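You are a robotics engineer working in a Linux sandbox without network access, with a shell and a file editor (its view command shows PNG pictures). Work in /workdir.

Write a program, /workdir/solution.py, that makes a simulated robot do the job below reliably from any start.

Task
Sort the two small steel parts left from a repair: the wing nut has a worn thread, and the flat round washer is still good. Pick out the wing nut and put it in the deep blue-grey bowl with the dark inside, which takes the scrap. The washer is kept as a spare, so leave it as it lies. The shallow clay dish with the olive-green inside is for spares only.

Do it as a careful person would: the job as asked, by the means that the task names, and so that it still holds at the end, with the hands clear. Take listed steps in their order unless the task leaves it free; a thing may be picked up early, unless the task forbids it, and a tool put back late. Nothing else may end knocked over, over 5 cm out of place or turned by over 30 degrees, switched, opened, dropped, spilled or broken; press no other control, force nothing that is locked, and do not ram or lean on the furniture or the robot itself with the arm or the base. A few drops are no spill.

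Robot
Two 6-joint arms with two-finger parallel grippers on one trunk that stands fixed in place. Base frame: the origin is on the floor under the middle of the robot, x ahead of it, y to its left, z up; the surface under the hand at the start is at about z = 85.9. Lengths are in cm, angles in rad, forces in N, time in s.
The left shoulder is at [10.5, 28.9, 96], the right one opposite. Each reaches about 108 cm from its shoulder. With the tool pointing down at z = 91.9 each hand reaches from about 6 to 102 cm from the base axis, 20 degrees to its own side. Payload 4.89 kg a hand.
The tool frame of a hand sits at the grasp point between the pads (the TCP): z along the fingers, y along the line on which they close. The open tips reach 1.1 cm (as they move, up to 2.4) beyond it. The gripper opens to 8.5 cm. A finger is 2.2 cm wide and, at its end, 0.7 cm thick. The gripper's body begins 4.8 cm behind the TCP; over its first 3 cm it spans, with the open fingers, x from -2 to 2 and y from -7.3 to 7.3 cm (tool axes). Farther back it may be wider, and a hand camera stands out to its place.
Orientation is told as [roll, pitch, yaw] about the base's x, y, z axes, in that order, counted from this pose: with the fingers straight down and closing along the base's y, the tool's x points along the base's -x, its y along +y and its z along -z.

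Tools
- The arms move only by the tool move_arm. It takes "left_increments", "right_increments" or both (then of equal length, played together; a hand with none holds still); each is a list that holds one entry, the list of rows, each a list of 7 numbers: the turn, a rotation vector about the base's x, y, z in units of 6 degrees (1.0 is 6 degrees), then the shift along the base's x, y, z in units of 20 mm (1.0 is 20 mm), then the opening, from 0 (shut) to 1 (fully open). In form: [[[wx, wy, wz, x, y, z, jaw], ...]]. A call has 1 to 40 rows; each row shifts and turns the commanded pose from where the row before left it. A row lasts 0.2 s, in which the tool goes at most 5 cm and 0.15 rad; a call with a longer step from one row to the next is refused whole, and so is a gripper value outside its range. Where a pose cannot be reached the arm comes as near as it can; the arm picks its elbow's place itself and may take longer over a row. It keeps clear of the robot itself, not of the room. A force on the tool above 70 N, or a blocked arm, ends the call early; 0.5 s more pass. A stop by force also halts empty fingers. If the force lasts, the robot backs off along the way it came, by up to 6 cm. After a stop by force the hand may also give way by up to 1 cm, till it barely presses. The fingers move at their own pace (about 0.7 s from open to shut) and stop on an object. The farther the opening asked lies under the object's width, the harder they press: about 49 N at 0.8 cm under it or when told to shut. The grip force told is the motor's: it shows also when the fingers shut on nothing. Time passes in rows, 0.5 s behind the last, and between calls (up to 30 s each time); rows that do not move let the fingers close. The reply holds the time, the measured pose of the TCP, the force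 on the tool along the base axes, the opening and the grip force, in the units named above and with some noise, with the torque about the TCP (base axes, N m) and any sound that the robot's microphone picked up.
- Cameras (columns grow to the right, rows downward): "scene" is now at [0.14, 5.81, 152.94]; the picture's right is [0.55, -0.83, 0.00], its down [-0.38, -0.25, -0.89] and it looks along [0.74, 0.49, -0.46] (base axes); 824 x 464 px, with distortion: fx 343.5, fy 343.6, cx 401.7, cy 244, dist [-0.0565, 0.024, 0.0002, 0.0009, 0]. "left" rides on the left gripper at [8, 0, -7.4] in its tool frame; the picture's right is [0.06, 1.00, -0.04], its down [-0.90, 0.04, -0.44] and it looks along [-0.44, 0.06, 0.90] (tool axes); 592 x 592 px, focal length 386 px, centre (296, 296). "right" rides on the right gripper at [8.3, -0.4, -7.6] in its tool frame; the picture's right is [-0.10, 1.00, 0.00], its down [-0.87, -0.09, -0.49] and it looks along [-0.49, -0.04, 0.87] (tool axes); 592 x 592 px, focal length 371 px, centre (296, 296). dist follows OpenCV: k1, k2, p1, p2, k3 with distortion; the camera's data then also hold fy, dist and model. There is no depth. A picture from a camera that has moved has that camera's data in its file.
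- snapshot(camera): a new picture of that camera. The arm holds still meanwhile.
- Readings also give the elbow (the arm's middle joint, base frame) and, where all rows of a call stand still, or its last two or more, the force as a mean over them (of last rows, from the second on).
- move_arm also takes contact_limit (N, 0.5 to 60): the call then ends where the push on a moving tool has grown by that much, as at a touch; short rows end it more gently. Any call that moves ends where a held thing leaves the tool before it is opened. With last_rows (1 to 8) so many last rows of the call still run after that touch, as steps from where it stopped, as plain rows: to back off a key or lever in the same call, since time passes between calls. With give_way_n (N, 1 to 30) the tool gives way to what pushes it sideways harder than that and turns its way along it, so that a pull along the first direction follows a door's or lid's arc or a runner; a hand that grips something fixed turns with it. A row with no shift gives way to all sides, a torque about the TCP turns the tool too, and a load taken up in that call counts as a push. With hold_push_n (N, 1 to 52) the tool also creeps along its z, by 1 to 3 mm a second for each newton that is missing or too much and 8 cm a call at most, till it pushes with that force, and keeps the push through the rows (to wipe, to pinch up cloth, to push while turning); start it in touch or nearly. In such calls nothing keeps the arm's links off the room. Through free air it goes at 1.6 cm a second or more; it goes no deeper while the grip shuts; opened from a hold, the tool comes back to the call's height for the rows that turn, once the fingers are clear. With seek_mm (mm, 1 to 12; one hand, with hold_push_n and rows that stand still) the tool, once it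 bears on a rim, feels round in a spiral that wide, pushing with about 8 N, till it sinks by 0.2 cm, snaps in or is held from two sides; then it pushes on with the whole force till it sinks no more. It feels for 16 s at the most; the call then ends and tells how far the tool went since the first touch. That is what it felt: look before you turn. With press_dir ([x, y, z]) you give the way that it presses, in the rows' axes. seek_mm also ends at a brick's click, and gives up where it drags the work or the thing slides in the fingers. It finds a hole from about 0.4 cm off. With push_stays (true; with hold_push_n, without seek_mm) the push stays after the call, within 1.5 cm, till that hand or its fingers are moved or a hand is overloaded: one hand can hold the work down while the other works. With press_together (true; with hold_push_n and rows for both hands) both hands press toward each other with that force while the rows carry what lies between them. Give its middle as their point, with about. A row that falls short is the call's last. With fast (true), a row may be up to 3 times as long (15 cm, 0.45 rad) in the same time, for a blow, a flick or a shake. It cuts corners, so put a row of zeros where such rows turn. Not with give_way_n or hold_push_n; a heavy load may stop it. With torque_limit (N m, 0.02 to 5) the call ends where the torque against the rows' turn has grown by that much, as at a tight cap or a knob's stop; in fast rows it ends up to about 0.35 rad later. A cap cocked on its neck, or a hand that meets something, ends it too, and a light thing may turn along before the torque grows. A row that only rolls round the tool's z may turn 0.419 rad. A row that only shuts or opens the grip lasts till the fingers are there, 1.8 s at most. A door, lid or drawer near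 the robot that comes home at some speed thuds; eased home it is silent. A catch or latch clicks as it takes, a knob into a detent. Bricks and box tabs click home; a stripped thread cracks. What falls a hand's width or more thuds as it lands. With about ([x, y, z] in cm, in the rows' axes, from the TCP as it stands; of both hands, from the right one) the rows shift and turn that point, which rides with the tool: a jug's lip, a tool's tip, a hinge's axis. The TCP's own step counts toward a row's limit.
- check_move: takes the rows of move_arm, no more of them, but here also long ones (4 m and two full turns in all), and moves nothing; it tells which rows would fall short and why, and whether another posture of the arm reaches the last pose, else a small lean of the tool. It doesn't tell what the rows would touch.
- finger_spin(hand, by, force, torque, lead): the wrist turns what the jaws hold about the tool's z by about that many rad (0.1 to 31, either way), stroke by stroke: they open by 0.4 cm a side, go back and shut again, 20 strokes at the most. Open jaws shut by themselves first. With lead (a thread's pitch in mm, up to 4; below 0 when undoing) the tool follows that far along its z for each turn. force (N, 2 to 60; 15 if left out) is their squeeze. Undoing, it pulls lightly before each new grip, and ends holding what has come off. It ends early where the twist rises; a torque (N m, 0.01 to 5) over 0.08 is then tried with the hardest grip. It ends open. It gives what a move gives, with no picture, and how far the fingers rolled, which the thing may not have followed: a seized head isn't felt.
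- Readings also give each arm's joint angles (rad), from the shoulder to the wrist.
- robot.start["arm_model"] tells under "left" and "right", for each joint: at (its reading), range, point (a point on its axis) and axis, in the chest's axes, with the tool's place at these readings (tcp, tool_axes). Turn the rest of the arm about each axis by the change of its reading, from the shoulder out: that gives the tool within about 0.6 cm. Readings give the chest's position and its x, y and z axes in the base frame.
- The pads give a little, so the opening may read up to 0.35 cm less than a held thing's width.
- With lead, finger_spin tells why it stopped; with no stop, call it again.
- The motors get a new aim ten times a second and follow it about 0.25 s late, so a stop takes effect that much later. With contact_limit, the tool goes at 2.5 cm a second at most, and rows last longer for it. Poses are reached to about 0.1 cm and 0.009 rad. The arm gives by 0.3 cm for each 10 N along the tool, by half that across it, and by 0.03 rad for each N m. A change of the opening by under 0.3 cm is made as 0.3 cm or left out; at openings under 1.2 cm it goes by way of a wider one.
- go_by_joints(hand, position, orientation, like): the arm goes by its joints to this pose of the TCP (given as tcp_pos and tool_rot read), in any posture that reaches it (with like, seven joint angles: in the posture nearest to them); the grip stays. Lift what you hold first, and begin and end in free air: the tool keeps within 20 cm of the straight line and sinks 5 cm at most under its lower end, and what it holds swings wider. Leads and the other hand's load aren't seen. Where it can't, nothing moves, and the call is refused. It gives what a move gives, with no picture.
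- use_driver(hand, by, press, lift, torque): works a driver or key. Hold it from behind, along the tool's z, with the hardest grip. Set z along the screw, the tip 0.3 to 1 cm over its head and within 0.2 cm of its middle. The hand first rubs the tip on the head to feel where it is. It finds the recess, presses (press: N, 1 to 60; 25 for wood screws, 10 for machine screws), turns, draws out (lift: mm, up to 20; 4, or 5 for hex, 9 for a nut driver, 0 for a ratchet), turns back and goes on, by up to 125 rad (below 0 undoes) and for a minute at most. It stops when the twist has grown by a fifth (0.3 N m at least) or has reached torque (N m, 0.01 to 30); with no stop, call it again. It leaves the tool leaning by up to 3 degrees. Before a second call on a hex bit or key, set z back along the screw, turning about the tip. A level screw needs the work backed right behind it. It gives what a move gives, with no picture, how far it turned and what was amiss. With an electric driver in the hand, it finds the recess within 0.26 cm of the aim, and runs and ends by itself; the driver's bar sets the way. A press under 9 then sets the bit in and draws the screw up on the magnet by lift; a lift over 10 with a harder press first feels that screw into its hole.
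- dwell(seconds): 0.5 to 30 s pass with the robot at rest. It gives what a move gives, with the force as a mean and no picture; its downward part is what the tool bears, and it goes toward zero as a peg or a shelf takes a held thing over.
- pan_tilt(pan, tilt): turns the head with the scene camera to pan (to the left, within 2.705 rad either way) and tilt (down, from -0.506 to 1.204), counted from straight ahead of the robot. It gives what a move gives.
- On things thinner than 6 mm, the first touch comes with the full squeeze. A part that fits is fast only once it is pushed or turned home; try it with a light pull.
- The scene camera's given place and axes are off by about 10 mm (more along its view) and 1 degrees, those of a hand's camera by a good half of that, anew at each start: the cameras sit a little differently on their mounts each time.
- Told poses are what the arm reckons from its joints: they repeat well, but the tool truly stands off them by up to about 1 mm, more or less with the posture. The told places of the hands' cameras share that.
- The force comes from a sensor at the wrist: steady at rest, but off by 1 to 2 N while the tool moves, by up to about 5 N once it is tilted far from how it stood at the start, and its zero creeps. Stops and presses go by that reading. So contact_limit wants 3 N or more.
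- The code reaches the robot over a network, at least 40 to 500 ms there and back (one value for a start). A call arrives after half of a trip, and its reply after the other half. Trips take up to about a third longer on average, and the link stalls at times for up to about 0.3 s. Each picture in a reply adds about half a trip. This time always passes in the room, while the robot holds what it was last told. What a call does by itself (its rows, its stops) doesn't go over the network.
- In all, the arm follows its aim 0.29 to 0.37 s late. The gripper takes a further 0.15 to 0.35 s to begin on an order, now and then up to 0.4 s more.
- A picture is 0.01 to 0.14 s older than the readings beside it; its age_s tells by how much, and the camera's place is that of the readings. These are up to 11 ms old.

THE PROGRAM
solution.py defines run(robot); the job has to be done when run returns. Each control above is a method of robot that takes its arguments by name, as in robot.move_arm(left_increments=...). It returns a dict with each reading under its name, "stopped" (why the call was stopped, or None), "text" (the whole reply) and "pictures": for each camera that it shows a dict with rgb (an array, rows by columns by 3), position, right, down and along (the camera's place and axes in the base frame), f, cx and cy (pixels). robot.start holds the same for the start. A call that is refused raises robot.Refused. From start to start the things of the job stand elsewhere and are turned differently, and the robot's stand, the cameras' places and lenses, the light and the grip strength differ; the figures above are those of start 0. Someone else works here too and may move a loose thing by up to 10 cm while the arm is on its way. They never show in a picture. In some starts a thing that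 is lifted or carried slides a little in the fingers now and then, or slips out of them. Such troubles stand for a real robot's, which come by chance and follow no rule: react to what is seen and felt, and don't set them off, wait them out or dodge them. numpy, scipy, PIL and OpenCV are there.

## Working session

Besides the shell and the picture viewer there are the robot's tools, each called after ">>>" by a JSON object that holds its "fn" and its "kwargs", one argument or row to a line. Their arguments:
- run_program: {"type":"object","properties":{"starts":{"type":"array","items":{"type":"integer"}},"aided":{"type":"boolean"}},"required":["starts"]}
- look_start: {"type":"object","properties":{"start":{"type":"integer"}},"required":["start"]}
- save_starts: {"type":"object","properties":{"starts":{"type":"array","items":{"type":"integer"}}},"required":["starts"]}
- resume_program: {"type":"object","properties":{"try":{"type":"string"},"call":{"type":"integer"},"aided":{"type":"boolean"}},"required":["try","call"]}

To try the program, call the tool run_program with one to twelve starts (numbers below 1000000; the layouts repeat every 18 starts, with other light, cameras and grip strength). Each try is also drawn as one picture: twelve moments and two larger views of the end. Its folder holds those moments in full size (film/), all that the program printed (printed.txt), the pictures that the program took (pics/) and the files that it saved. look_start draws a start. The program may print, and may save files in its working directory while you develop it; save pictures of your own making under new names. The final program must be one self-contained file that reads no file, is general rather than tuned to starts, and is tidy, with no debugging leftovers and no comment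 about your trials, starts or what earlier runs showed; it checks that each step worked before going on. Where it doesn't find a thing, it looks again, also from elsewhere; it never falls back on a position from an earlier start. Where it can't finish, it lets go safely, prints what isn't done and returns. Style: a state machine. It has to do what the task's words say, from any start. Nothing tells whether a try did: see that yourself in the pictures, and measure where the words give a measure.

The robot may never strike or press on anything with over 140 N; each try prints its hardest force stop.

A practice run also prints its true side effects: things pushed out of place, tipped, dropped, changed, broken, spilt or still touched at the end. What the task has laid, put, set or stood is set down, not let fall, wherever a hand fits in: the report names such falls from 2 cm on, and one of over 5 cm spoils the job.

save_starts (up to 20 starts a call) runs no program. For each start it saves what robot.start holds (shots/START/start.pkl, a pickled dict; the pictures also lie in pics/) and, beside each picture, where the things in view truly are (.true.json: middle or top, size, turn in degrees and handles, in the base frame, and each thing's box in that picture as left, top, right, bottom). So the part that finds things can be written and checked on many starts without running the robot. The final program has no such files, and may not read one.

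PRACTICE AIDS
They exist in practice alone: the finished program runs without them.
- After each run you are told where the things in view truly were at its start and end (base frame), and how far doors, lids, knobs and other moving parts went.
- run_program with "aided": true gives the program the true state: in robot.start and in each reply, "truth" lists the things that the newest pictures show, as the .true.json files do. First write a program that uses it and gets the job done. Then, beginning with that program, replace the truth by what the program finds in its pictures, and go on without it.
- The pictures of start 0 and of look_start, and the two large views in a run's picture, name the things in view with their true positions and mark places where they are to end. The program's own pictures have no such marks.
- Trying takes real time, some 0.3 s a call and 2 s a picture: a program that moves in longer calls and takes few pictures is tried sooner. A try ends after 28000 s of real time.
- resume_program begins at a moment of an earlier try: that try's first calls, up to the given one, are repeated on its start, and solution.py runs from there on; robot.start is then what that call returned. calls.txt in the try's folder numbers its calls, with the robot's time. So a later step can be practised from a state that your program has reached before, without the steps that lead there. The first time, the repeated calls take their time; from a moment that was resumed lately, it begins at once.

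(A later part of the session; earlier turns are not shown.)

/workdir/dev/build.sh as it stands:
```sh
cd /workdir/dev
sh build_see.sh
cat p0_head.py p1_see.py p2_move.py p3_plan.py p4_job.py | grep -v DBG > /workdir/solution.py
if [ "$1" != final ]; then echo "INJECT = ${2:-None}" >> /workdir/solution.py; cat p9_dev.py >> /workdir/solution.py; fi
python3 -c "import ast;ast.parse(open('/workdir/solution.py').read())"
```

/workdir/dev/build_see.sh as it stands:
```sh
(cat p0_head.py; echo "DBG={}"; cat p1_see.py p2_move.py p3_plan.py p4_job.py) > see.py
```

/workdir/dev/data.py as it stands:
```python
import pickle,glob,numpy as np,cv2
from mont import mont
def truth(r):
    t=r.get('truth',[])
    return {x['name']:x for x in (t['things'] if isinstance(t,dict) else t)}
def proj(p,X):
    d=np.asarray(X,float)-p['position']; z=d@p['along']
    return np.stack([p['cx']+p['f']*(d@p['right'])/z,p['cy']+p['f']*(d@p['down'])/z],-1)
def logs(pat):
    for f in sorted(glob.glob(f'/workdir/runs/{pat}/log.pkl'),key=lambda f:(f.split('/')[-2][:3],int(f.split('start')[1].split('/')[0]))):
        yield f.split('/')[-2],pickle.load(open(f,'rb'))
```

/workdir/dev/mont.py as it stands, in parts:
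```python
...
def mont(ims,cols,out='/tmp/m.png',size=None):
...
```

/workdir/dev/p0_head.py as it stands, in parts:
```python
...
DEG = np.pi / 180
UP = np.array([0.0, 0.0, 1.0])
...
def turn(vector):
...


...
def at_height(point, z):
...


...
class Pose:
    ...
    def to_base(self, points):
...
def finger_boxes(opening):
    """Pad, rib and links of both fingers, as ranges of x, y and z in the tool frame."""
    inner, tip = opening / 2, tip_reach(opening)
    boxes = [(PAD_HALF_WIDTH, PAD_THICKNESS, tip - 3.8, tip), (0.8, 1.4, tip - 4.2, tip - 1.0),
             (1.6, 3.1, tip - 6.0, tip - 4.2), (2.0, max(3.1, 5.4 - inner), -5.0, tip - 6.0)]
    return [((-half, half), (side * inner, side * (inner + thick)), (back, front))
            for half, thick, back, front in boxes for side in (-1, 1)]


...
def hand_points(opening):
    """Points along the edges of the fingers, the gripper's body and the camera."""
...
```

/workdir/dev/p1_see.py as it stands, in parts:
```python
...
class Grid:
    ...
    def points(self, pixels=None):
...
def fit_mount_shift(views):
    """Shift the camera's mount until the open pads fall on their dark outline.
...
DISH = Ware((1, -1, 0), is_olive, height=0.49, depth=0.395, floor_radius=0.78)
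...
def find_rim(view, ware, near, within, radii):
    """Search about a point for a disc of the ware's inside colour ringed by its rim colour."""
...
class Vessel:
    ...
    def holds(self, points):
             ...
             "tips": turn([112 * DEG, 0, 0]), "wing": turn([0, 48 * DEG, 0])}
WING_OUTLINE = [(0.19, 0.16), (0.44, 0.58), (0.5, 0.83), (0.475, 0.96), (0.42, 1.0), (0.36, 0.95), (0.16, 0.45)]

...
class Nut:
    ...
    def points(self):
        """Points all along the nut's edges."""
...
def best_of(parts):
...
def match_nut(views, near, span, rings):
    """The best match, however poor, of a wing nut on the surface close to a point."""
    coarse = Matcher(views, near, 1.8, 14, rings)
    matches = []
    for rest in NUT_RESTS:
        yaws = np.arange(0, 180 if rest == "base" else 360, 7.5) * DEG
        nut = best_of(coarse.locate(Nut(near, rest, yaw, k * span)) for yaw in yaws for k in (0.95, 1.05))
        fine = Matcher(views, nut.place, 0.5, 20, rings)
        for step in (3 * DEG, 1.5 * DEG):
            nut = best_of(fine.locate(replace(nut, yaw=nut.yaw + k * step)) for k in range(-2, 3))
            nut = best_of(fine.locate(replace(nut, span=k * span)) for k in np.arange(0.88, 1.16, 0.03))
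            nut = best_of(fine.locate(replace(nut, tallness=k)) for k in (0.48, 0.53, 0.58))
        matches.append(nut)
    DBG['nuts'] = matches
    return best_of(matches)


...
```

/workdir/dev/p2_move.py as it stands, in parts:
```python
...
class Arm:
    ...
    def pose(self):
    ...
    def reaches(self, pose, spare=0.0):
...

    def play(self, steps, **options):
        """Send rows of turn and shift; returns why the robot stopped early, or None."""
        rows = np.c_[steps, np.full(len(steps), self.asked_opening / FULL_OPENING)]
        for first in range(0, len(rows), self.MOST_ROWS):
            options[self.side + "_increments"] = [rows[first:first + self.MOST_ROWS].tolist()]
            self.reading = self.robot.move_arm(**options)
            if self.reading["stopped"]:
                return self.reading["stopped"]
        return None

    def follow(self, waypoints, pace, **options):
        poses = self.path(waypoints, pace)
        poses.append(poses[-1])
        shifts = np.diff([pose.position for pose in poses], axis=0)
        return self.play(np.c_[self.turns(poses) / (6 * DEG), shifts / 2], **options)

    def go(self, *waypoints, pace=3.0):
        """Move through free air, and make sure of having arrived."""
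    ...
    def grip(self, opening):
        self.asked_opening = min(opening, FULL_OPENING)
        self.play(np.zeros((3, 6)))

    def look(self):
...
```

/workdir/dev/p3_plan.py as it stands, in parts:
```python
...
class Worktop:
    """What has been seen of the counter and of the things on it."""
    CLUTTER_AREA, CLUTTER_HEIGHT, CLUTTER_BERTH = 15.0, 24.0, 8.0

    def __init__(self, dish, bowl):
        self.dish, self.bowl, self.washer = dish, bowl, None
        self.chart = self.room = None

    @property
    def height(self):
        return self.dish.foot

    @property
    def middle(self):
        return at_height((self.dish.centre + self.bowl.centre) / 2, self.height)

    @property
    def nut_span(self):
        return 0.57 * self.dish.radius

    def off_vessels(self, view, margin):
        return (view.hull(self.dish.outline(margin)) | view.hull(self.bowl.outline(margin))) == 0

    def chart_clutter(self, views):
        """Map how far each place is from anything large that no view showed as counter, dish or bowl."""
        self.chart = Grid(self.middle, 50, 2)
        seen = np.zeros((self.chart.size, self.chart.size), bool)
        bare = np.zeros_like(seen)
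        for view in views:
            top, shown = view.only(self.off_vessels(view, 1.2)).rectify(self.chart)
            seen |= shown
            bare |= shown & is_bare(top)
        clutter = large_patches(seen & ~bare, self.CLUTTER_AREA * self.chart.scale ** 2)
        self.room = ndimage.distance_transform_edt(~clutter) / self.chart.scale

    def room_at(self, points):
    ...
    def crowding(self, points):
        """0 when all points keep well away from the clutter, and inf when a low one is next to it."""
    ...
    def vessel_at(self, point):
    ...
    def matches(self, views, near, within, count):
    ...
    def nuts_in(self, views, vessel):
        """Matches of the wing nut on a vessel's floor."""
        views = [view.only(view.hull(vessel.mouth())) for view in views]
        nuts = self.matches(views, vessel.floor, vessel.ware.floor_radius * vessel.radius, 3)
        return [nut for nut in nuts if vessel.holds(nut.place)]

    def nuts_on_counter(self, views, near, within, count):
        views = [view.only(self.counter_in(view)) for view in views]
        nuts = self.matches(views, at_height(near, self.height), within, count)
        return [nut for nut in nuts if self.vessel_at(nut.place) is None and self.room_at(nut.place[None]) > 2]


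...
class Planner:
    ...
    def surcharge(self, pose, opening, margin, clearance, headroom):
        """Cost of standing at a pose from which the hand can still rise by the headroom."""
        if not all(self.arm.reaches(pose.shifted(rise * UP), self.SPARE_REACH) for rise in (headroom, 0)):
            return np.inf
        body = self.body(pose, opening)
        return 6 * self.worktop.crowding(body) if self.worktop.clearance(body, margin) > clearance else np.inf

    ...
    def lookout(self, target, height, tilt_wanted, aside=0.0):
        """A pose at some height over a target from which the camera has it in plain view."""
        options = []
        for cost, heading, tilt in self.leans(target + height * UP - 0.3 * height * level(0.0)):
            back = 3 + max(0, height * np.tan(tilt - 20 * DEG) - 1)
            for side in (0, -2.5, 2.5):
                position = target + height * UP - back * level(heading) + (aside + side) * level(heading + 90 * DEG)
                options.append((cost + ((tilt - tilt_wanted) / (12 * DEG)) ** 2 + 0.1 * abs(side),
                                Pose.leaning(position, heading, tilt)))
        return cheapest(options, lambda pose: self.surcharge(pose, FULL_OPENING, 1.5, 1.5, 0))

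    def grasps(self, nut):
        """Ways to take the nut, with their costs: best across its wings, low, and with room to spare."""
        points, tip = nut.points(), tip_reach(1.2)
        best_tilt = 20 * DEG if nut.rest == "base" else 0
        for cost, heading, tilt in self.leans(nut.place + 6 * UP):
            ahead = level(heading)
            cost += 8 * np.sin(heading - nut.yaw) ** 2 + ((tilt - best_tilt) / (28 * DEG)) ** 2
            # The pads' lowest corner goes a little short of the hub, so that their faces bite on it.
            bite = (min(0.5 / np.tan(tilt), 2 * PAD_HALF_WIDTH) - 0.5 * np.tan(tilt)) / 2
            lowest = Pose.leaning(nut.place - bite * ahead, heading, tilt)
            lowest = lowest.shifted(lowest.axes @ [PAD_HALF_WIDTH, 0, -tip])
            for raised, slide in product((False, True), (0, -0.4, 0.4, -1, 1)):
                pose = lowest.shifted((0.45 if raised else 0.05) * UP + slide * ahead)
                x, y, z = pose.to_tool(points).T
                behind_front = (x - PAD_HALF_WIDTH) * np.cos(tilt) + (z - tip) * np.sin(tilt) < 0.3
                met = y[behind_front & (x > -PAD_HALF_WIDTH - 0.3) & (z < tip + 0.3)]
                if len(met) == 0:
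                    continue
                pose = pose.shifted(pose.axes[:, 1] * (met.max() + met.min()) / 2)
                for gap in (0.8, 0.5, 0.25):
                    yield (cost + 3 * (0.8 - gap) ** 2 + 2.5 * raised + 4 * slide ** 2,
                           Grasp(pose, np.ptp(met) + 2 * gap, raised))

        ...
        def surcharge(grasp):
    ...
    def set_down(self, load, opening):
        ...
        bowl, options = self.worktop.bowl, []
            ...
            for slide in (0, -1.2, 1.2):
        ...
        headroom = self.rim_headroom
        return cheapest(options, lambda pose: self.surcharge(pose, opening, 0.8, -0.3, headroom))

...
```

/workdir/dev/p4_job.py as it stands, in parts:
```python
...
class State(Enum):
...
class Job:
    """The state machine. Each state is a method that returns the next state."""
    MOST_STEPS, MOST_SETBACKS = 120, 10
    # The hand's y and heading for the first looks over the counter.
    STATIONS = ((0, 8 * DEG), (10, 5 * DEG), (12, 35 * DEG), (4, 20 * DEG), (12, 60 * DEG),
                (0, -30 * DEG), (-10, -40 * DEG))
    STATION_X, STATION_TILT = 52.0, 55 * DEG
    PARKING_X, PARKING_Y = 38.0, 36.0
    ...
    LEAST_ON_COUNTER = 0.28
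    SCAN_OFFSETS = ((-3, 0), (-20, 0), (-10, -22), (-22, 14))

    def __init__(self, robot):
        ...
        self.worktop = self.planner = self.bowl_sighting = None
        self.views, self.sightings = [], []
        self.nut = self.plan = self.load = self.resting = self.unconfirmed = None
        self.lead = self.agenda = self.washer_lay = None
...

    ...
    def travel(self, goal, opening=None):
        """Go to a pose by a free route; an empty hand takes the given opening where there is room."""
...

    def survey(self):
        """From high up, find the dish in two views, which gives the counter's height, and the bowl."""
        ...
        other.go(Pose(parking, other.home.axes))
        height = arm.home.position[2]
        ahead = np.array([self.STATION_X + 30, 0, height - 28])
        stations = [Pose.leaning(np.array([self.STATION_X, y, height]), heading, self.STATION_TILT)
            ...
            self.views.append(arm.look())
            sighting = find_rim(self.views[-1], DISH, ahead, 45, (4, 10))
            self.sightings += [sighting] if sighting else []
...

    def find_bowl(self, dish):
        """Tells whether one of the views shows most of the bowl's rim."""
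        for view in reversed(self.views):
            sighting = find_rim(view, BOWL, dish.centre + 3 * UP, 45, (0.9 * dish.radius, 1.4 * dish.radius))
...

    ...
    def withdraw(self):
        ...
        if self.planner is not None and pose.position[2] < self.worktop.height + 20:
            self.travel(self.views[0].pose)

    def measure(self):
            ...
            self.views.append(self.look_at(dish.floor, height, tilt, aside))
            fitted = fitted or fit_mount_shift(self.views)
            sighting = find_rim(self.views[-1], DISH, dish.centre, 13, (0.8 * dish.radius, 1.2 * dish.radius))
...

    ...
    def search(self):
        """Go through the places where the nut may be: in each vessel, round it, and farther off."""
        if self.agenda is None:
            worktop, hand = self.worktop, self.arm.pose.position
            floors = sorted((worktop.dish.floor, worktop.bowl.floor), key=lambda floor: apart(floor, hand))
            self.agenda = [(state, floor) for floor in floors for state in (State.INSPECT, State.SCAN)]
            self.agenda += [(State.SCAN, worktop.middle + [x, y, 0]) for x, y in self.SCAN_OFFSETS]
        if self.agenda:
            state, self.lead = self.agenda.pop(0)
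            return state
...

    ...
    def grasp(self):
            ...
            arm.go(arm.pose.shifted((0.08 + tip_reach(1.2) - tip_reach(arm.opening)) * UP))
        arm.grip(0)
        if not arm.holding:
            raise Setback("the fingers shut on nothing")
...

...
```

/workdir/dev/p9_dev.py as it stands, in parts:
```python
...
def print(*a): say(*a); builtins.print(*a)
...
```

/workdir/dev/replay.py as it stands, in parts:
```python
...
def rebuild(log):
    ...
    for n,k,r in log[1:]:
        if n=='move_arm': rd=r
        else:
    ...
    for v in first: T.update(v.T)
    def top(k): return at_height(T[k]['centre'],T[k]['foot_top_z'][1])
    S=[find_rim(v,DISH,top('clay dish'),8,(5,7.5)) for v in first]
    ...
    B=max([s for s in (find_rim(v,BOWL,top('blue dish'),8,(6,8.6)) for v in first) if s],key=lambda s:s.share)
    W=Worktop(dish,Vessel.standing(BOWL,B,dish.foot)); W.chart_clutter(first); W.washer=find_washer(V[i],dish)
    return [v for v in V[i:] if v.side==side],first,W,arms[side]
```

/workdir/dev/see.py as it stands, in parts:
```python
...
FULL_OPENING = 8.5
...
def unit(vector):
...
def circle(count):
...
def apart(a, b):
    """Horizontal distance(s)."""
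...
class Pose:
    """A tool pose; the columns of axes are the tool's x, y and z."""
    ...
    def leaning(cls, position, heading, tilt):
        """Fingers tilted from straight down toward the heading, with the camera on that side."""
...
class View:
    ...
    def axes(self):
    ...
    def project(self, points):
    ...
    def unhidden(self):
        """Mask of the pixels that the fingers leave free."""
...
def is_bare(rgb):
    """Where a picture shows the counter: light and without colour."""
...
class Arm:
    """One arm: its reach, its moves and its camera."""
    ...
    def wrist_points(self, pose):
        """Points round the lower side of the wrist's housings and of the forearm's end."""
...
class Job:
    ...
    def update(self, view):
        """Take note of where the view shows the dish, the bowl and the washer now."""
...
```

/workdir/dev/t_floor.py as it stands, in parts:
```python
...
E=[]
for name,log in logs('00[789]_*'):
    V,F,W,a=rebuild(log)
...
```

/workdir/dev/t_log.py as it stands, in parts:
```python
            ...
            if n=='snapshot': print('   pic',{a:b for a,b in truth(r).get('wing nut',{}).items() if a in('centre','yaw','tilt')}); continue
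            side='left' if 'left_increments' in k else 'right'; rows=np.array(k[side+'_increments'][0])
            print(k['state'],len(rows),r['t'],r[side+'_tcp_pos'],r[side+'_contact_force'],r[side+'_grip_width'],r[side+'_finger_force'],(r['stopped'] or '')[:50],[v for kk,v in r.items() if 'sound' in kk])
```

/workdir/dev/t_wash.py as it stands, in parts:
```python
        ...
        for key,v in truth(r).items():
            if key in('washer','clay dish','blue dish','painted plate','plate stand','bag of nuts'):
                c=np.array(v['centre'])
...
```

View /tmp/m.png

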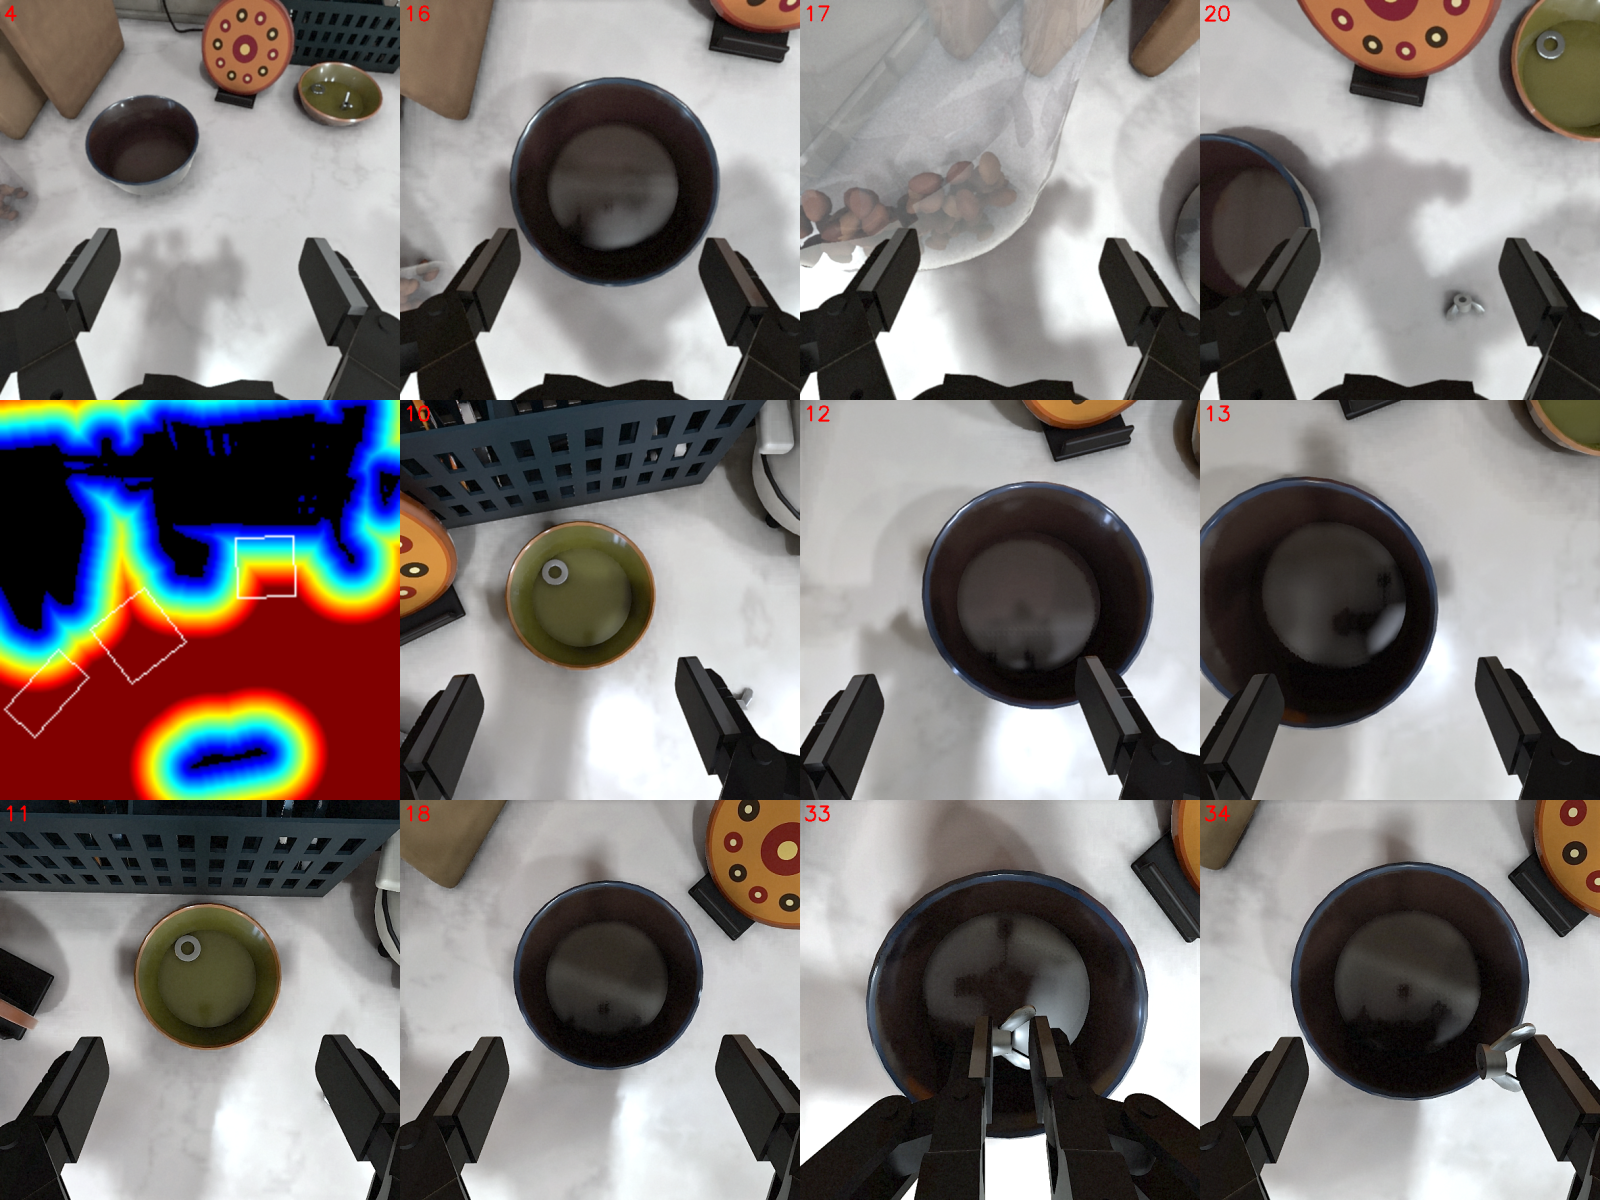

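```bash
cd /workdir/dev && python3 - <<'EOF'
def cut(s,a,b): 
    i=s.index(a); return s[i:s.index(b,i)] if b else s[i:]
s=open('p0_head.py').read()
s=s.replace('''    """Pad, rib and links of both fingers, as ranges of x, y and z in the tool frame."""''','''    """Pad, rib, links and root of both fingers, as ranges of x, y and z in the tool frame."""''')
s=s.replace('''    return [((-half, half), (side * inner, side * (inner + thick)), (back, front))
            for half, thick, back, front in boxes for side in (-1, 1)]''','''    palm = ((-3.2, 3.2), (-3, 3), (-6.5, -5.8))
    return [palm] + [((-half, half), (side * inner, side * (inner + thick)), (back, front))
                     for half, thick, back, front in boxes for side in (-1, 1)]''').replace("Pad, rib, links and root of both fingers","The palm, and pad, rib and links of both fingers")
open('p0_head.py','w').write(s)
EOF
sh build_see.sh
cat > t_v.py <<'EOF'
from replay import *
ims=[]
def im(v,m): 
    i=np.uint8(np.clip(v.rgb[...,::-1]**.7*200,0,255)).copy(); i[m,2]=255; cv2.putText(i,str(v.n),(5,30),0,1,(0,0,255),2); return i
name,log=next(logs('012_start112')); V,F,W,a=rebuild(log); by={v.n:v for v in F+V}
ims+=[im(by[i],by[i].unhidden()==0) for i in (20,22)]
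k=0
for name,log in list(logs('009_*'))+list(logs('008_*')):
    V,F,W,a=rebuild(log)
    for v in F:
        if 'bag of nuts' in v.T and k<10:
            p=v.project(at_height(v.T['bag of nuts']['centre'],W.height+2))
            if 10<p[0]<580 and p[1]<400:
                k+=1; ims.append(im(v,~is_bare(cv2.GaussianBlur(v.rgb,(0,0),1.5)))); break
mont(ims,4,size=400)
# margin between arm and bag
for name,log in list(logs('00[789]_*'))+list(logs('01[12]_*')):
    class R: start=log[0][2]
    T={}
    for n,k,r in log[::-1]: T.update(truth(r))
    if 'bag of nuts' not in T: continue
    b=T['bag of nuts']; A=turn(np.radians(b.get('yaw',0))*UP); z0,z1=b['foot_top_z']
    P=np.array([A@[x*b['size'][0]/2,y*b['size'][1]/2*(1-h**2)*np.sqrt(1-.8*x*x),0]+at_height(b['centre'],z0+h*(z1-z0)) for x in np.linspace(-1,1,15) for y in(-1,1) for h in np.linspace(0,1,12)])
    best=(99,)
    for n,k,r in log[1:]:
        if n!='move_arm': continue
        a=Arm(R,'left' if 'left_increments' in k else 'right'); a.reading=r; p=a.pose
        B=np.vstack([p.to_base(hand_points(round(a.opening,1))),a.wrist_points(p)])
        d=np.linalg.norm(B[:,None]-P,axis=2).min()
        best=min(best,(round(float(d),1),k['state'],a.side,round(p.tilt/DEG),round(np.arctan2(p.axes[1,0],p.axes[0,0])/DEG)))
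    print(name,best,b['size'])
EOF
python3 t_v.py
```

```text
Traceback (most recent call last):
  File "/workdir/dev/t_v.py", line 22, in <module>
    b=T['bag of nuts']; A=turn(np.radians(b.get('yaw',0))*UP); z0,z1=b['foot_top_z']
                                                                     ~^^^^^^^^^^^^^^
KeyError: 'foot_top_z'
```

View /tmp/m.png

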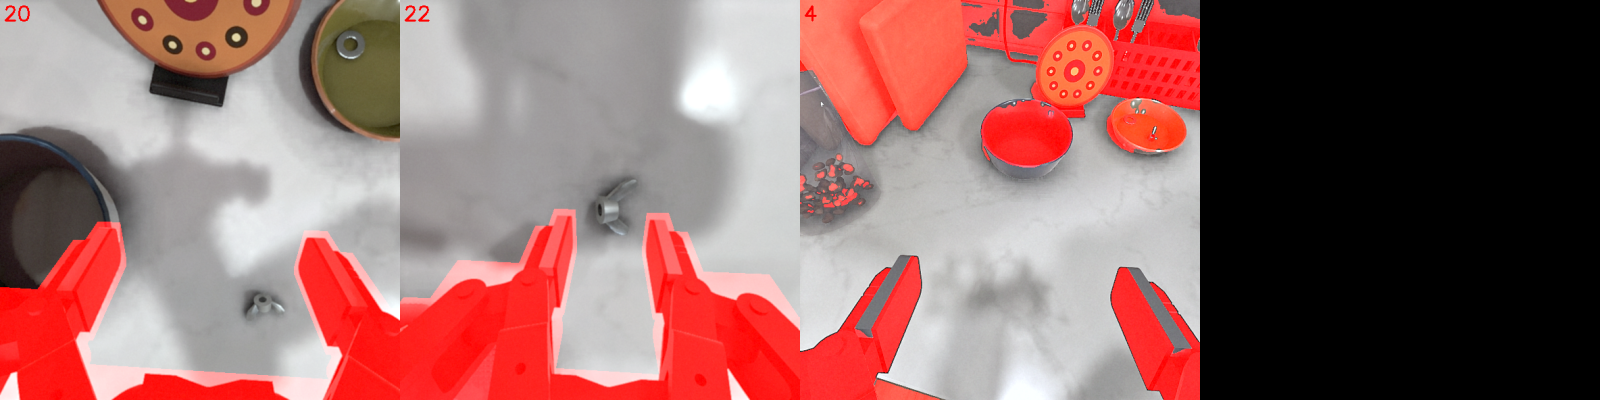

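```bash
cd /workdir/dev && cat > t_bag.py <<'EOF'
from replay import *
import sys
for name,log in logs(sys.argv[1]):
    class R: start=log[0][2]
    T={}
    for n,k,r in log[::-1]: T.update(truth(r))
    obs={}
    for key,b in T.items():
        if key in('wing nut','washer','clay dish','blue dish','rice cooker cord') or 'drawer' in key or 'centre' not in b: continue
        if 'size' in b and 'foot_top_z' in b:
            A=turn(np.radians(b.get('yaw',0))*UP); z0,z1=b['foot_top_z']; sx,sy=b['size'][:2]
            if key=='bag of nuts': P=[A@[x*sx/2,y*sy/2*(1-h**2)*np.sqrt(1-.8*x*x),0]+at_height(b['centre'],z0+h*(z1-z0)) for x in np.linspace(-1,1,15) for y in(-1,1) for h in np.linspace(0,1,12)]
            elif key=='painted plate': P=[A@turn([np.radians(b['tilt']),0,0])@(q*sx/2*c)+b['centre'] for c in circle(40) for q in(.5,1)]
            elif b.get('tilt',0)>10: P=[at_height(b['centre'],z) for z in np.linspace(z0,z1,8)]
            else: P=[A@[x*sx/2,y*sy/2,0]+at_height(b['centre'],z0+h*(z1-z0)) for x in np.linspace(-1,1,12) for y in np.linspace(-1,1,6) for h in np.linspace(0,1,8) if not('rice' in key and x*x+y*y>1.1)]
        elif 'corners' in b:
            c=np.array(b['corners']); P=[at_height(c[i]+t*(c[(i+1)%4]-c[i]),z) for i in range(4) for t in np.linspace(0,1,10) for z in np.linspace(b['top_z']-10,b['top_z'],6)]
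        else: continue
        obs[key]=np.array(P)
    from scipy.spatial import cKDTree
    trees={k:cKDTree(P) for k,P in obs.items()}; best={}
    prev=log[0][2]
    for n,k,r in log[1:]:
        if n!='move_arm': continue
        a=Arm(R,'left' if 'left_increments' in k else 'right'); a.reading=prev; p=a.pose; prev=r; a.reading=r
        ps=[a.pose]
        if not r['stopped']:
            for row in k[a.side+'_increments'][0]: p=Pose(p.position+2*np.array(row[3:6]),turn(np.array(row[:3])*6*DEG)@p.axes); ps.append(p)
        for p in ps:
            B=np.vstack([p.to_base(hand_points(round(a.opening,1))),a.wrist_points(p)])
            for key,t in trees.items():
                best[key]=min(best.get(key,(99,)),(round(float(t.query(B)[0].min()),1),k['state'][:5],a.side[0],round(p.tilt/DEG),round(np.arctan2(p.axes[1,0],p.axes[0,0])/DEG)))
    print(name,sorted([(v[0],k[:12])+v[1:] for k,v in best.items() if v[0]<7]))
EOF
python3 t_bag.py '00[789]_*';python3 t_bag.py '01[12]_*'
```

```text
007_start0 [(6.5, 'plate stand', 'set_d', 'l', 27, 25)]
008_start1 []
008_start4 [(4.3, 'painted plat', 'grasp', 'r', 43, -5), (6.1, 'plate stand', 'carry', 'r', 39, 6), (6.8, 'cutlery cadd', 'appro', 'r', 43, -5)]
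008_start5 [(4.4, 'rice cooker ', 'measu', 'l', 43, 46), (4.8, 'cutlery cadd', 'grasp', 'l', 39, 5), (4.9, 'rice cooker', 'inspe', 'l', 31, 35), (5.6, 'painted plat', 'grasp', 'l', 39, 5), (5.6, 'plate stand', 'carry', 'l', 35, 14)]
008_start8 [(6.0, 'rice cooker', 'appro', 'l', 39, 25), (6.9, 'cutlery cadd', 'appro', 'l', 39, 25)]
008_start11 [(5.8, 'cutlery cadd', 'grasp', 'r', 27, -20), (6.0, 'plate stand', 'appro', 'r', 27, -20), (6.2, 'painted plat', 'grasp', 'r', 27, -20)]
008_start16 [(5.2, 'bag of nuts', 'set_d', 'l', 35, 15), (6.8, 'plate stand', 'carry', 'l', 33, 8)]
009_start110 []
009_start111 [(6.3, 'plate stand', 'appro', 'l', 35, 10), (6.9, 'bag of nuts', 'set_d', 'l', 31, 25)]
009_start113 [(4.6, 'plate stand', 'carry', 'l', 36, 17), (5.0, 'rice cooker', 'inspe', 'l', 31, 35), (5.1, 'rice cooker ', 'measu', 'l', 34, 39), (6.0, 'painted plat', 'grasp', 'l', 39, 5)]
009_start114 [(0.0, 'plate stand', 'appro', 'l', 4, 114), (0.1, 'cutlery cadd', 'inspe', 'l', 27, 84), (0.1, 'painted plat', 'appro', 'l', 3, 120), (0.7, 'spoon', 'inspe', 'l', 27, 84), (1.1, 'fork', 'inspe', 'l', 27, 85), (4.8, 'rice cooker ', 'inspe', 'l', 31, 20), (5.0, 'rice cooker', 'inspe', 'l', 31, 20)]
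009_start115 [(6.2, 'plate stand', 'set_d', 'r', 31, 10)]
009_start117 []
009_start118 [(5.8, 'plate stand', 'carry', 'l', 33, 25)]
009_start120 [(5.7, 'plate stand', 'grasp', 'l', 31, 0), (6.4, 'cutlery cadd', 'grasp', 'l', 31, 0), (6.5, 'bag of nuts', 'set_d', 'l', 31, 10)]
009_start121 [(5.7, 'painted plat', 'set_d', 'l', 31, 30), (5.8, 'plate stand', 'carry', 'l', 35, 18), (6.9, 'rice cooker', 'grasp', 'l', 39, 10)]
009_start122 [(2.7, 'bag of nuts', 'set_d', 'l', 23, 15), (6.3, 'plate stand', 'carry', 'l', 23, 4), (6.7, 'painted plat', 'grasp', 'l', 23, -5)]
009_start123 [(5.5, 'plate stand', 'appro', 'l', 35, 5)]
009_start125 [(6.9, 'plate stand', 'set_d', 'l', 19, 50)]
011_start110 [(2.4, 'painted plat', 'grasp', 'l', 39, -45), (3.0, 'cutlery cadd', 'grasp', 'l', 39, -45), (5.2, 'plate stand', 'grasp', 'l', 39, -45), (5.7, 'bag of nuts', 'set_d', 'l', 27, -20)]
011_start114 [(5.8, 'plate stand', 'set_d', 'l', 19, 55), (6.0, 'cutlery cadd', 'grasp', 'l', 19, 25), (6.5, 'painted plat', 'grasp', 'l', 19, 30)]
011_start115 [(3.4, 'plate stand', 'grasp', 'r', 19, -50), (5.2, 'cutlery cadd', 'grasp', 'r', 19, -50), (5.2, 'painted plat', 'grasp', 'r', 19, -50)]
011_start122 [(2.1, 'bag of nuts', 'set_d', 'l', 31, 20), (5.9, 'plate stand', 'finis', 'l', 35, 9), (6.7, 'painted plat', 'grasp', 'l', 23, -5)]
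012_start112 [(0.1, 'bag of nuts', 'inspe', 'r', 33, 24), (5.6, 'painted plat', 'inspe', 'r', 27, 0), (5.8, 'plate stand', 'appro', 'r', 3, -95)]
012_start113 [(2.2, 'painted plat', 'inspe', 'l', 39, -20), (3.1, 'cutlery cadd', 'inspe', 'l', 39, 30), (3.5, 'rice cooker', 'appro', 'l', 3, 98), (3.7, 'rice cooker ', 'appro', 'l', 4, 92), (4.0, 'plate stand', 'inspe', 'l', 39, -20), (4.0, 'small cuttin', 'inspe', 'l', 39, 94), (4.9, 'bag of nuts', 'inspe', 'l', 35, 141)]
012_start117 [(6.6, 'bag of nuts', 'set_d', 'l', 3, 15)]
012_start118 [(6.7, 'plate stand', 'carry', 'l', 33, 32)]
012_start120 [(5.8, 'plate stand', 'appro', 'l', 31, 0), (6.6, 'cutlery cadd', 'grasp', 'l', 31, 0)]
012_start121 [(2.0, 'plate stand', 'appro', 'l', 7, 115), (3.4, 'painted plat', 'grasp', 'l', 15, -20), (5.2, 'small cuttin', 'inspe', 'l', 22, -48), (6.1, 'bag of nuts', 'inspe', 'l', 27, -30)]
```

```bash
cd /workdir/dev && python3 - <<'EOF'
def cut(s,a,b): 
    i=s.index(a); return s[i:s.index(b,i)] if b else s[i:]
def rep(s,a,b):
    assert a in s,a
    return s.replace(a,b)
s=open('p1_see.py').read()
s=rep(s,'''        matches.append(nut)
''','''        matches.append(replace(nut, score=nut.score * (THIN_OUTLINE_WEIGHT if rest == "wing" else 1)))
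''')
s=rep(s,"WING_OUTLINE = ","THIN_OUTLINE_WEIGHT = 0.8\nWING_OUTLINE = ")
open('p1_see.py','w').write(s)

s=open('p2_move.py').read()
s=rep(s,'''    def play(self, steps, **options):
        """Send rows of turn and shift; returns why the robot stopped early, or None."""
        rows = np.c_[steps, np.full(len(steps), self.asked_opening / FULL_OPENING)]
''','''    def play(self, steps, openings, **options):
        """Send rows of turn and shift; returns why the robot stopped early, or None."""
        rows = np.c_[steps, np.broadcast_to(openings, len(steps)) / FULL_OPENING]
''')
s=rep(s,"shifts / 2], **options)","shifts / 2], self.asked_opening, **options)")
s=rep(s,'''        self.play(np.zeros((3, 6)))
''','''        self.play(np.zeros((3, 6)), self.asked_opening)

    def shut_gently(self):
        """Shut in small steps, so that the part can settle between the pads."""
        openings = np.arange(self.opening - 0.35, 0.5, -0.35)
        self.play(np.zeros((len(openings), 6)), openings)
        self.grip(0)
''')
open('p2_move.py','w').write(s)

s=open('p3_plan.py').read()
s=rep(s,'''            bare |= shown & is_bare(top)
''','''            bare |= shown & (cv2.morphologyEx(np.uint8(shown & ~is_bare(top)), cv2.MORPH_CLOSE, np.ones((7, 7))) == 0)
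''')
s=rep(s,'''        return [nut for nut in nuts if vessel.holds(nut.place)]
''','''        return [nut for nut in nuts if apart(nut.points(), vessel.centre).max() < 0.97 * vessel.radius
                and apart(nut.place, vessel.centre) < vessel.ware.floor_radius * vessel.radius]
''')
s=rep(s,'''        return [nut for nut in nuts if self.vessel_at(nut.place) is None and self.room_at(nut.place[None]) > 2]
''','''        onward = unit(self.bowl.floor - self.dish.floor)
        return [nut for nut in nuts if self.vessel_at(nut.place) is None and self.room_at(nut.place[None]) > 2
                and (nut.place - self.bowl.floor) @ onward < 3]
''')
s=rep(s,'''    def nuts_on_counter(self, views, near, within, count):
''','''    def nuts_on_counter(self, views, near, within, count):
        """Matches of the wing nut on the free counter, no farther than it can have been carried."""
''')
s=rep(s,'''        best_tilt = 20 * DEG if nut.rest == "base" else 0
''','''        # An upright pad would jam between the wings of a nut that lies on its side; its corner does not.
        least_tilt, best_tilt = (0, 20 * DEG) if nut.rest in ("base", "wing") else (22 * DEG, 33 * DEG)
''')
s=rep(s,'''            for raised, slide in product((False, True)''','''            if tilt < least_tilt or self.surcharge(lowest, 2, 0, -2.5, self.HOVER - 1) == np.inf:
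                continue
            for raised, slide in product((False, True)''')
s=rep(s,"return 6 * self.worktop.crowding(body) if","return 8 * self.worktop.crowding(body) if")
s=rep(s,"lambda pose: self.surcharge(pose, FULL_OPENING, 1.5, 1.5, 0))","lambda pose: 2 * self.surcharge(pose, FULL_OPENING, 1.5, 1.5, 0))")
s=rep(s,"lambda pose: self.surcharge(pose, opening, 0.8, -0.3, headroom))","lambda pose: 2 * self.surcharge(pose, opening, 0.8, -0.3, headroom))")
open('p3_plan.py','w').write(s)

s=open('p4_job.py').read()
s=rep(s,"        arm.grip(0)\n","        arm.shut_gently()\n")
s=s.replace(cut(s,"    # The hand's y and heading for the first","    STATION_X"),'''    # The hand's y and heading for the first looks over the counter: one along it, the others across it.
    SIDE_STATION = (12, 55 * DEG)
    STATIONS = ((10, 5 * DEG), (0, 8 * DEG), (14, 30 * DEG), (2, 30 * DEG), (0, -30 * DEG), (-10, -40 * DEG))
''')
s=rep(s,"        self.views, self.sightings = [], []\n        self.nut","        self.views, self.sightings, self.station = [], [], None\n        self.nut")
s=s.replace(cut(s,"        height = arm.home.position[2]\n","            sighting = find_rim(self.views[-1], DISH, ahead"),'''        ahead = np.array([self.STATION_X + 30, 0, arm.home.position[2] - 28])
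        arm.asked_opening, self.sightings = FULL_OPENING, []
        if not self.views:
            self.look_from(*self.SIDE_STATION)
        for station in self.STATIONS:
            if not self.look_from(*station):
                continue
''')
s=rep(s,'''    def survey(self):''','''    @property
    def own_views(self):
        return [view for view in self.views if view.mount is self.arm.mount]

    def look_from(self, y, heading):
        """Add a view from high over the counter's front, if the arm reaches that station."""
        station = Pose.leaning(np.array([self.STATION_X, y, self.arm.home.position[2]]), heading, self.STATION_TILT)
        if not self.arm.reaches(station):
            return False
        self.arm.go(station)
        self.station = station
        self.views.append(self.arm.look())
        return True

    def survey(self):''')
s=rep(s,"for view in reversed(self.views):","for view in reversed(self.own_views):")
s=rep(s,"fit_mount_shift(self.views)","fit_mount_shift(self.own_views)")
s=rep(s,"self.travel(self.views[0].pose)","self.travel(self.station)")
s=s.replace(cut(s,"            floors = sorted(","        if self.agenda:\n"),'''            dish, bowl, middle = worktop.dish.floor, worktop.bowl.floor, worktop.middle
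            stretches = [dish, dish - [14, 8, 0], dish - [30, 8, 0], middle - [8, 0, 0], middle - [24, 0, 0]]
            self.agenda = [(State.INSPECT, dish), (State.INSPECT, bowl)] + [(State.SCAN, place) for place in stretches]
            self.agenda.sort(key=lambda item: apart(item[1], hand) + 8 * (item[0] is State.SCAN))
''')
s=s.replace(cut(s,"    SCAN_OFFSETS","\n    def __init__"),"")
s=rep(s,"Go through the places where the nut may be: in each vessel, round it, and farther off.","Go through the vessels and the counter, beginning near the hand.")
open('p4_job.py','w').write(s)
EOF
sed -i 's/W.chart_clutter(first)/W.chart_clutter(V[:i])/' replay.py
sh build.sh dev "dict(state='carry',times=2,share=(0.05,0.45))"
cat > t_ev.py <<'EOF'
from replay import *
import sys,itertools
from multiprocessing import Pool
def work(pat):
    cv2.setNumThreads(1)
    name,log=next(logs(pat)); V,F,W,a=rebuild(log); out=[]
    tr=open(f'/workdir/runs/{name}/trace.txt').read(); by={v.n:v for v in V}
    J=Job.__new__(Job); J.worktop=W
    for blk in tr.split('\n> ')[1:]:
        st=blk.split()[0]; vs=[by[int(p.split()[0])] for p in blk.split('   pic ')[1:] if int(p.split()[0]) in by]
        if st not in('inspect','scan') or not vs: continue
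        tgt=vs[0].pose.position+3*unit(at_height(vs[0].pose.axes[:,0],0))
        ves=next((x for x in(W.dish,W.bowl) if apart(x.centre,tgt)<4.5),None) if st=='inspect' else None
        for k in range(1,len(vs)+1):
            J.update(vs[k-1])
            ns=W.nuts_in(vs[:k],ves) if ves else W.nuts_on_counter(vs[:k],tgt,*((22,5) if st=='scan' else (5,2)))
            t=vs[k-1].T.get('wing nut'); d=lambda n: 99 if t is None else apart(n.place,np.array(t['centre']))
            reg='scan' if st=='scan' else 'counter' if ves is None else 'dish' if ves is W.dish else 'bowl'
            tb=best_of(n for n in ns if d(n)<2.5); fb=best_of(n for n in ns if d(n)>=2.5)
            if tb: out.append((reg,k,'true',round(tb.score,2),name[-3:],vs[k-1].n))
            elif ves and t and ves.holds(np.array(t['centre'])): out.append((reg,k,'true',0,name[-3:],vs[k-1].n))
            if fb: out.append((reg,k,'false',round(fb.score,2),name[-3:],vs[k-1].n))
    return out
if __name__=='__main__':
    R=sum(Pool(2).map(work,[f.split('/')[-1] for f in sorted(glob.glob('/workdir/runs/'+sys.argv[1]))],1),[])
    for key,g in itertools.groupby(sorted(R),key=lambda r:r[:3]):
        g=[(float(r[3]),)+r[4:] for r in g]; print(key,len(g),g[:5] if key[2]=='true' else g[::-1][:5])
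EOF
time python3 t_ev.py '01[12]_*'
```

```text
('bowl', 1, 'false') 15 [(0.34, '117', 15), (0.28, '120', 11), (0.26, '121', 29), (0.26, '117', 22), (0.26, '117', 9)]
('bowl', 1, 'true') 9 [(0.19, '113', 34), (0.48, '121', 29), (0.5, '112', 30), (0.51, '114', 15), (0.62, '110', 14)]
('bowl', 2, 'false') 10 [(0.2, '117', 16), (0.18, '117', 10), (0.17, '120', 12), (0.17, '112', 24), (0.14, '121', 18)]
('bowl', 2, 'true') 1 [(0.0, '113', 35)]
('bowl', 3, 'false') 10 [(0.18, '120', 13), (0.15, '117', 17), (0.15, '117', 11), (0.14, '112', 25), (0.12, '112', 15)]
('counter', 1, 'false') 6 [(0.21, '113', 41), (0.21, '113', 23), (0.19, '113', 27), (0.18, '113', 12), (0.17, '121', 14)]
('counter', 1, 'true') 9 [(0.38, '121', 11), (0.41, '117', 13), (0.43, '112', 27), (0.48, '113', 31), (0.48, '121', 21)]
('counter', 2, 'false') 6 [(0.17, '121', 15), (0.17, '113', 42), (0.17, '113', 13), (0.11, '113', 28), (0.1, '113', 24)]
('counter', 2, 'true') 1 [(0.34, '121', 12)]
('counter', 3, 'false') 6 [(0.13, '113', 43), (0.12, '121', 16), (0.12, '113', 14), (0.09, '113', 29), (0.08, '113', 25)]
('dish', 1, 'false') 8 [(0.27, '118', 9), (0.27, '118', 7), (0.19, '113', 8), (0.19, '110', 9), (0.17, '120', 7)]
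('dish', 1, 'true') 25 [(0.35, '110', 7), (0.35, '114', 9), (0.49, '114', 12), (0.54, '110', 9), (0.54, '117', 5)]
('dish', 2, 'false') 5 [(0.13, '113', 9), (0.09, '120', 8), (0.09, '113', 45), (0.08, '121', 24), (0.07, '112', 10)]
('dish', 2, 'true') 1 [(0.39, '114', 10)]
('dish', 3, 'false') 5 [(0.1, '120', 9), (0.1, '113', 10), (0.08, '113', 46), (0.06, '121', 25), (0.05, '112', 11)]
('scan', 1, 'false') 10 [(0.33, '113', 18), (0.3, '121', 26), (0.3, '113', 11), (0.25, '113', 40), (0.23, '113', 47)]
('scan', 1, 'true') 10 [(0.2, '120', 10), (0.28, '112', 26), (0.32, '121', 10), (0.37, '121', 26), (0.38, '117', 12)]
real	6m3.552s
user	10m32.507s
sys	0m1.036s
```

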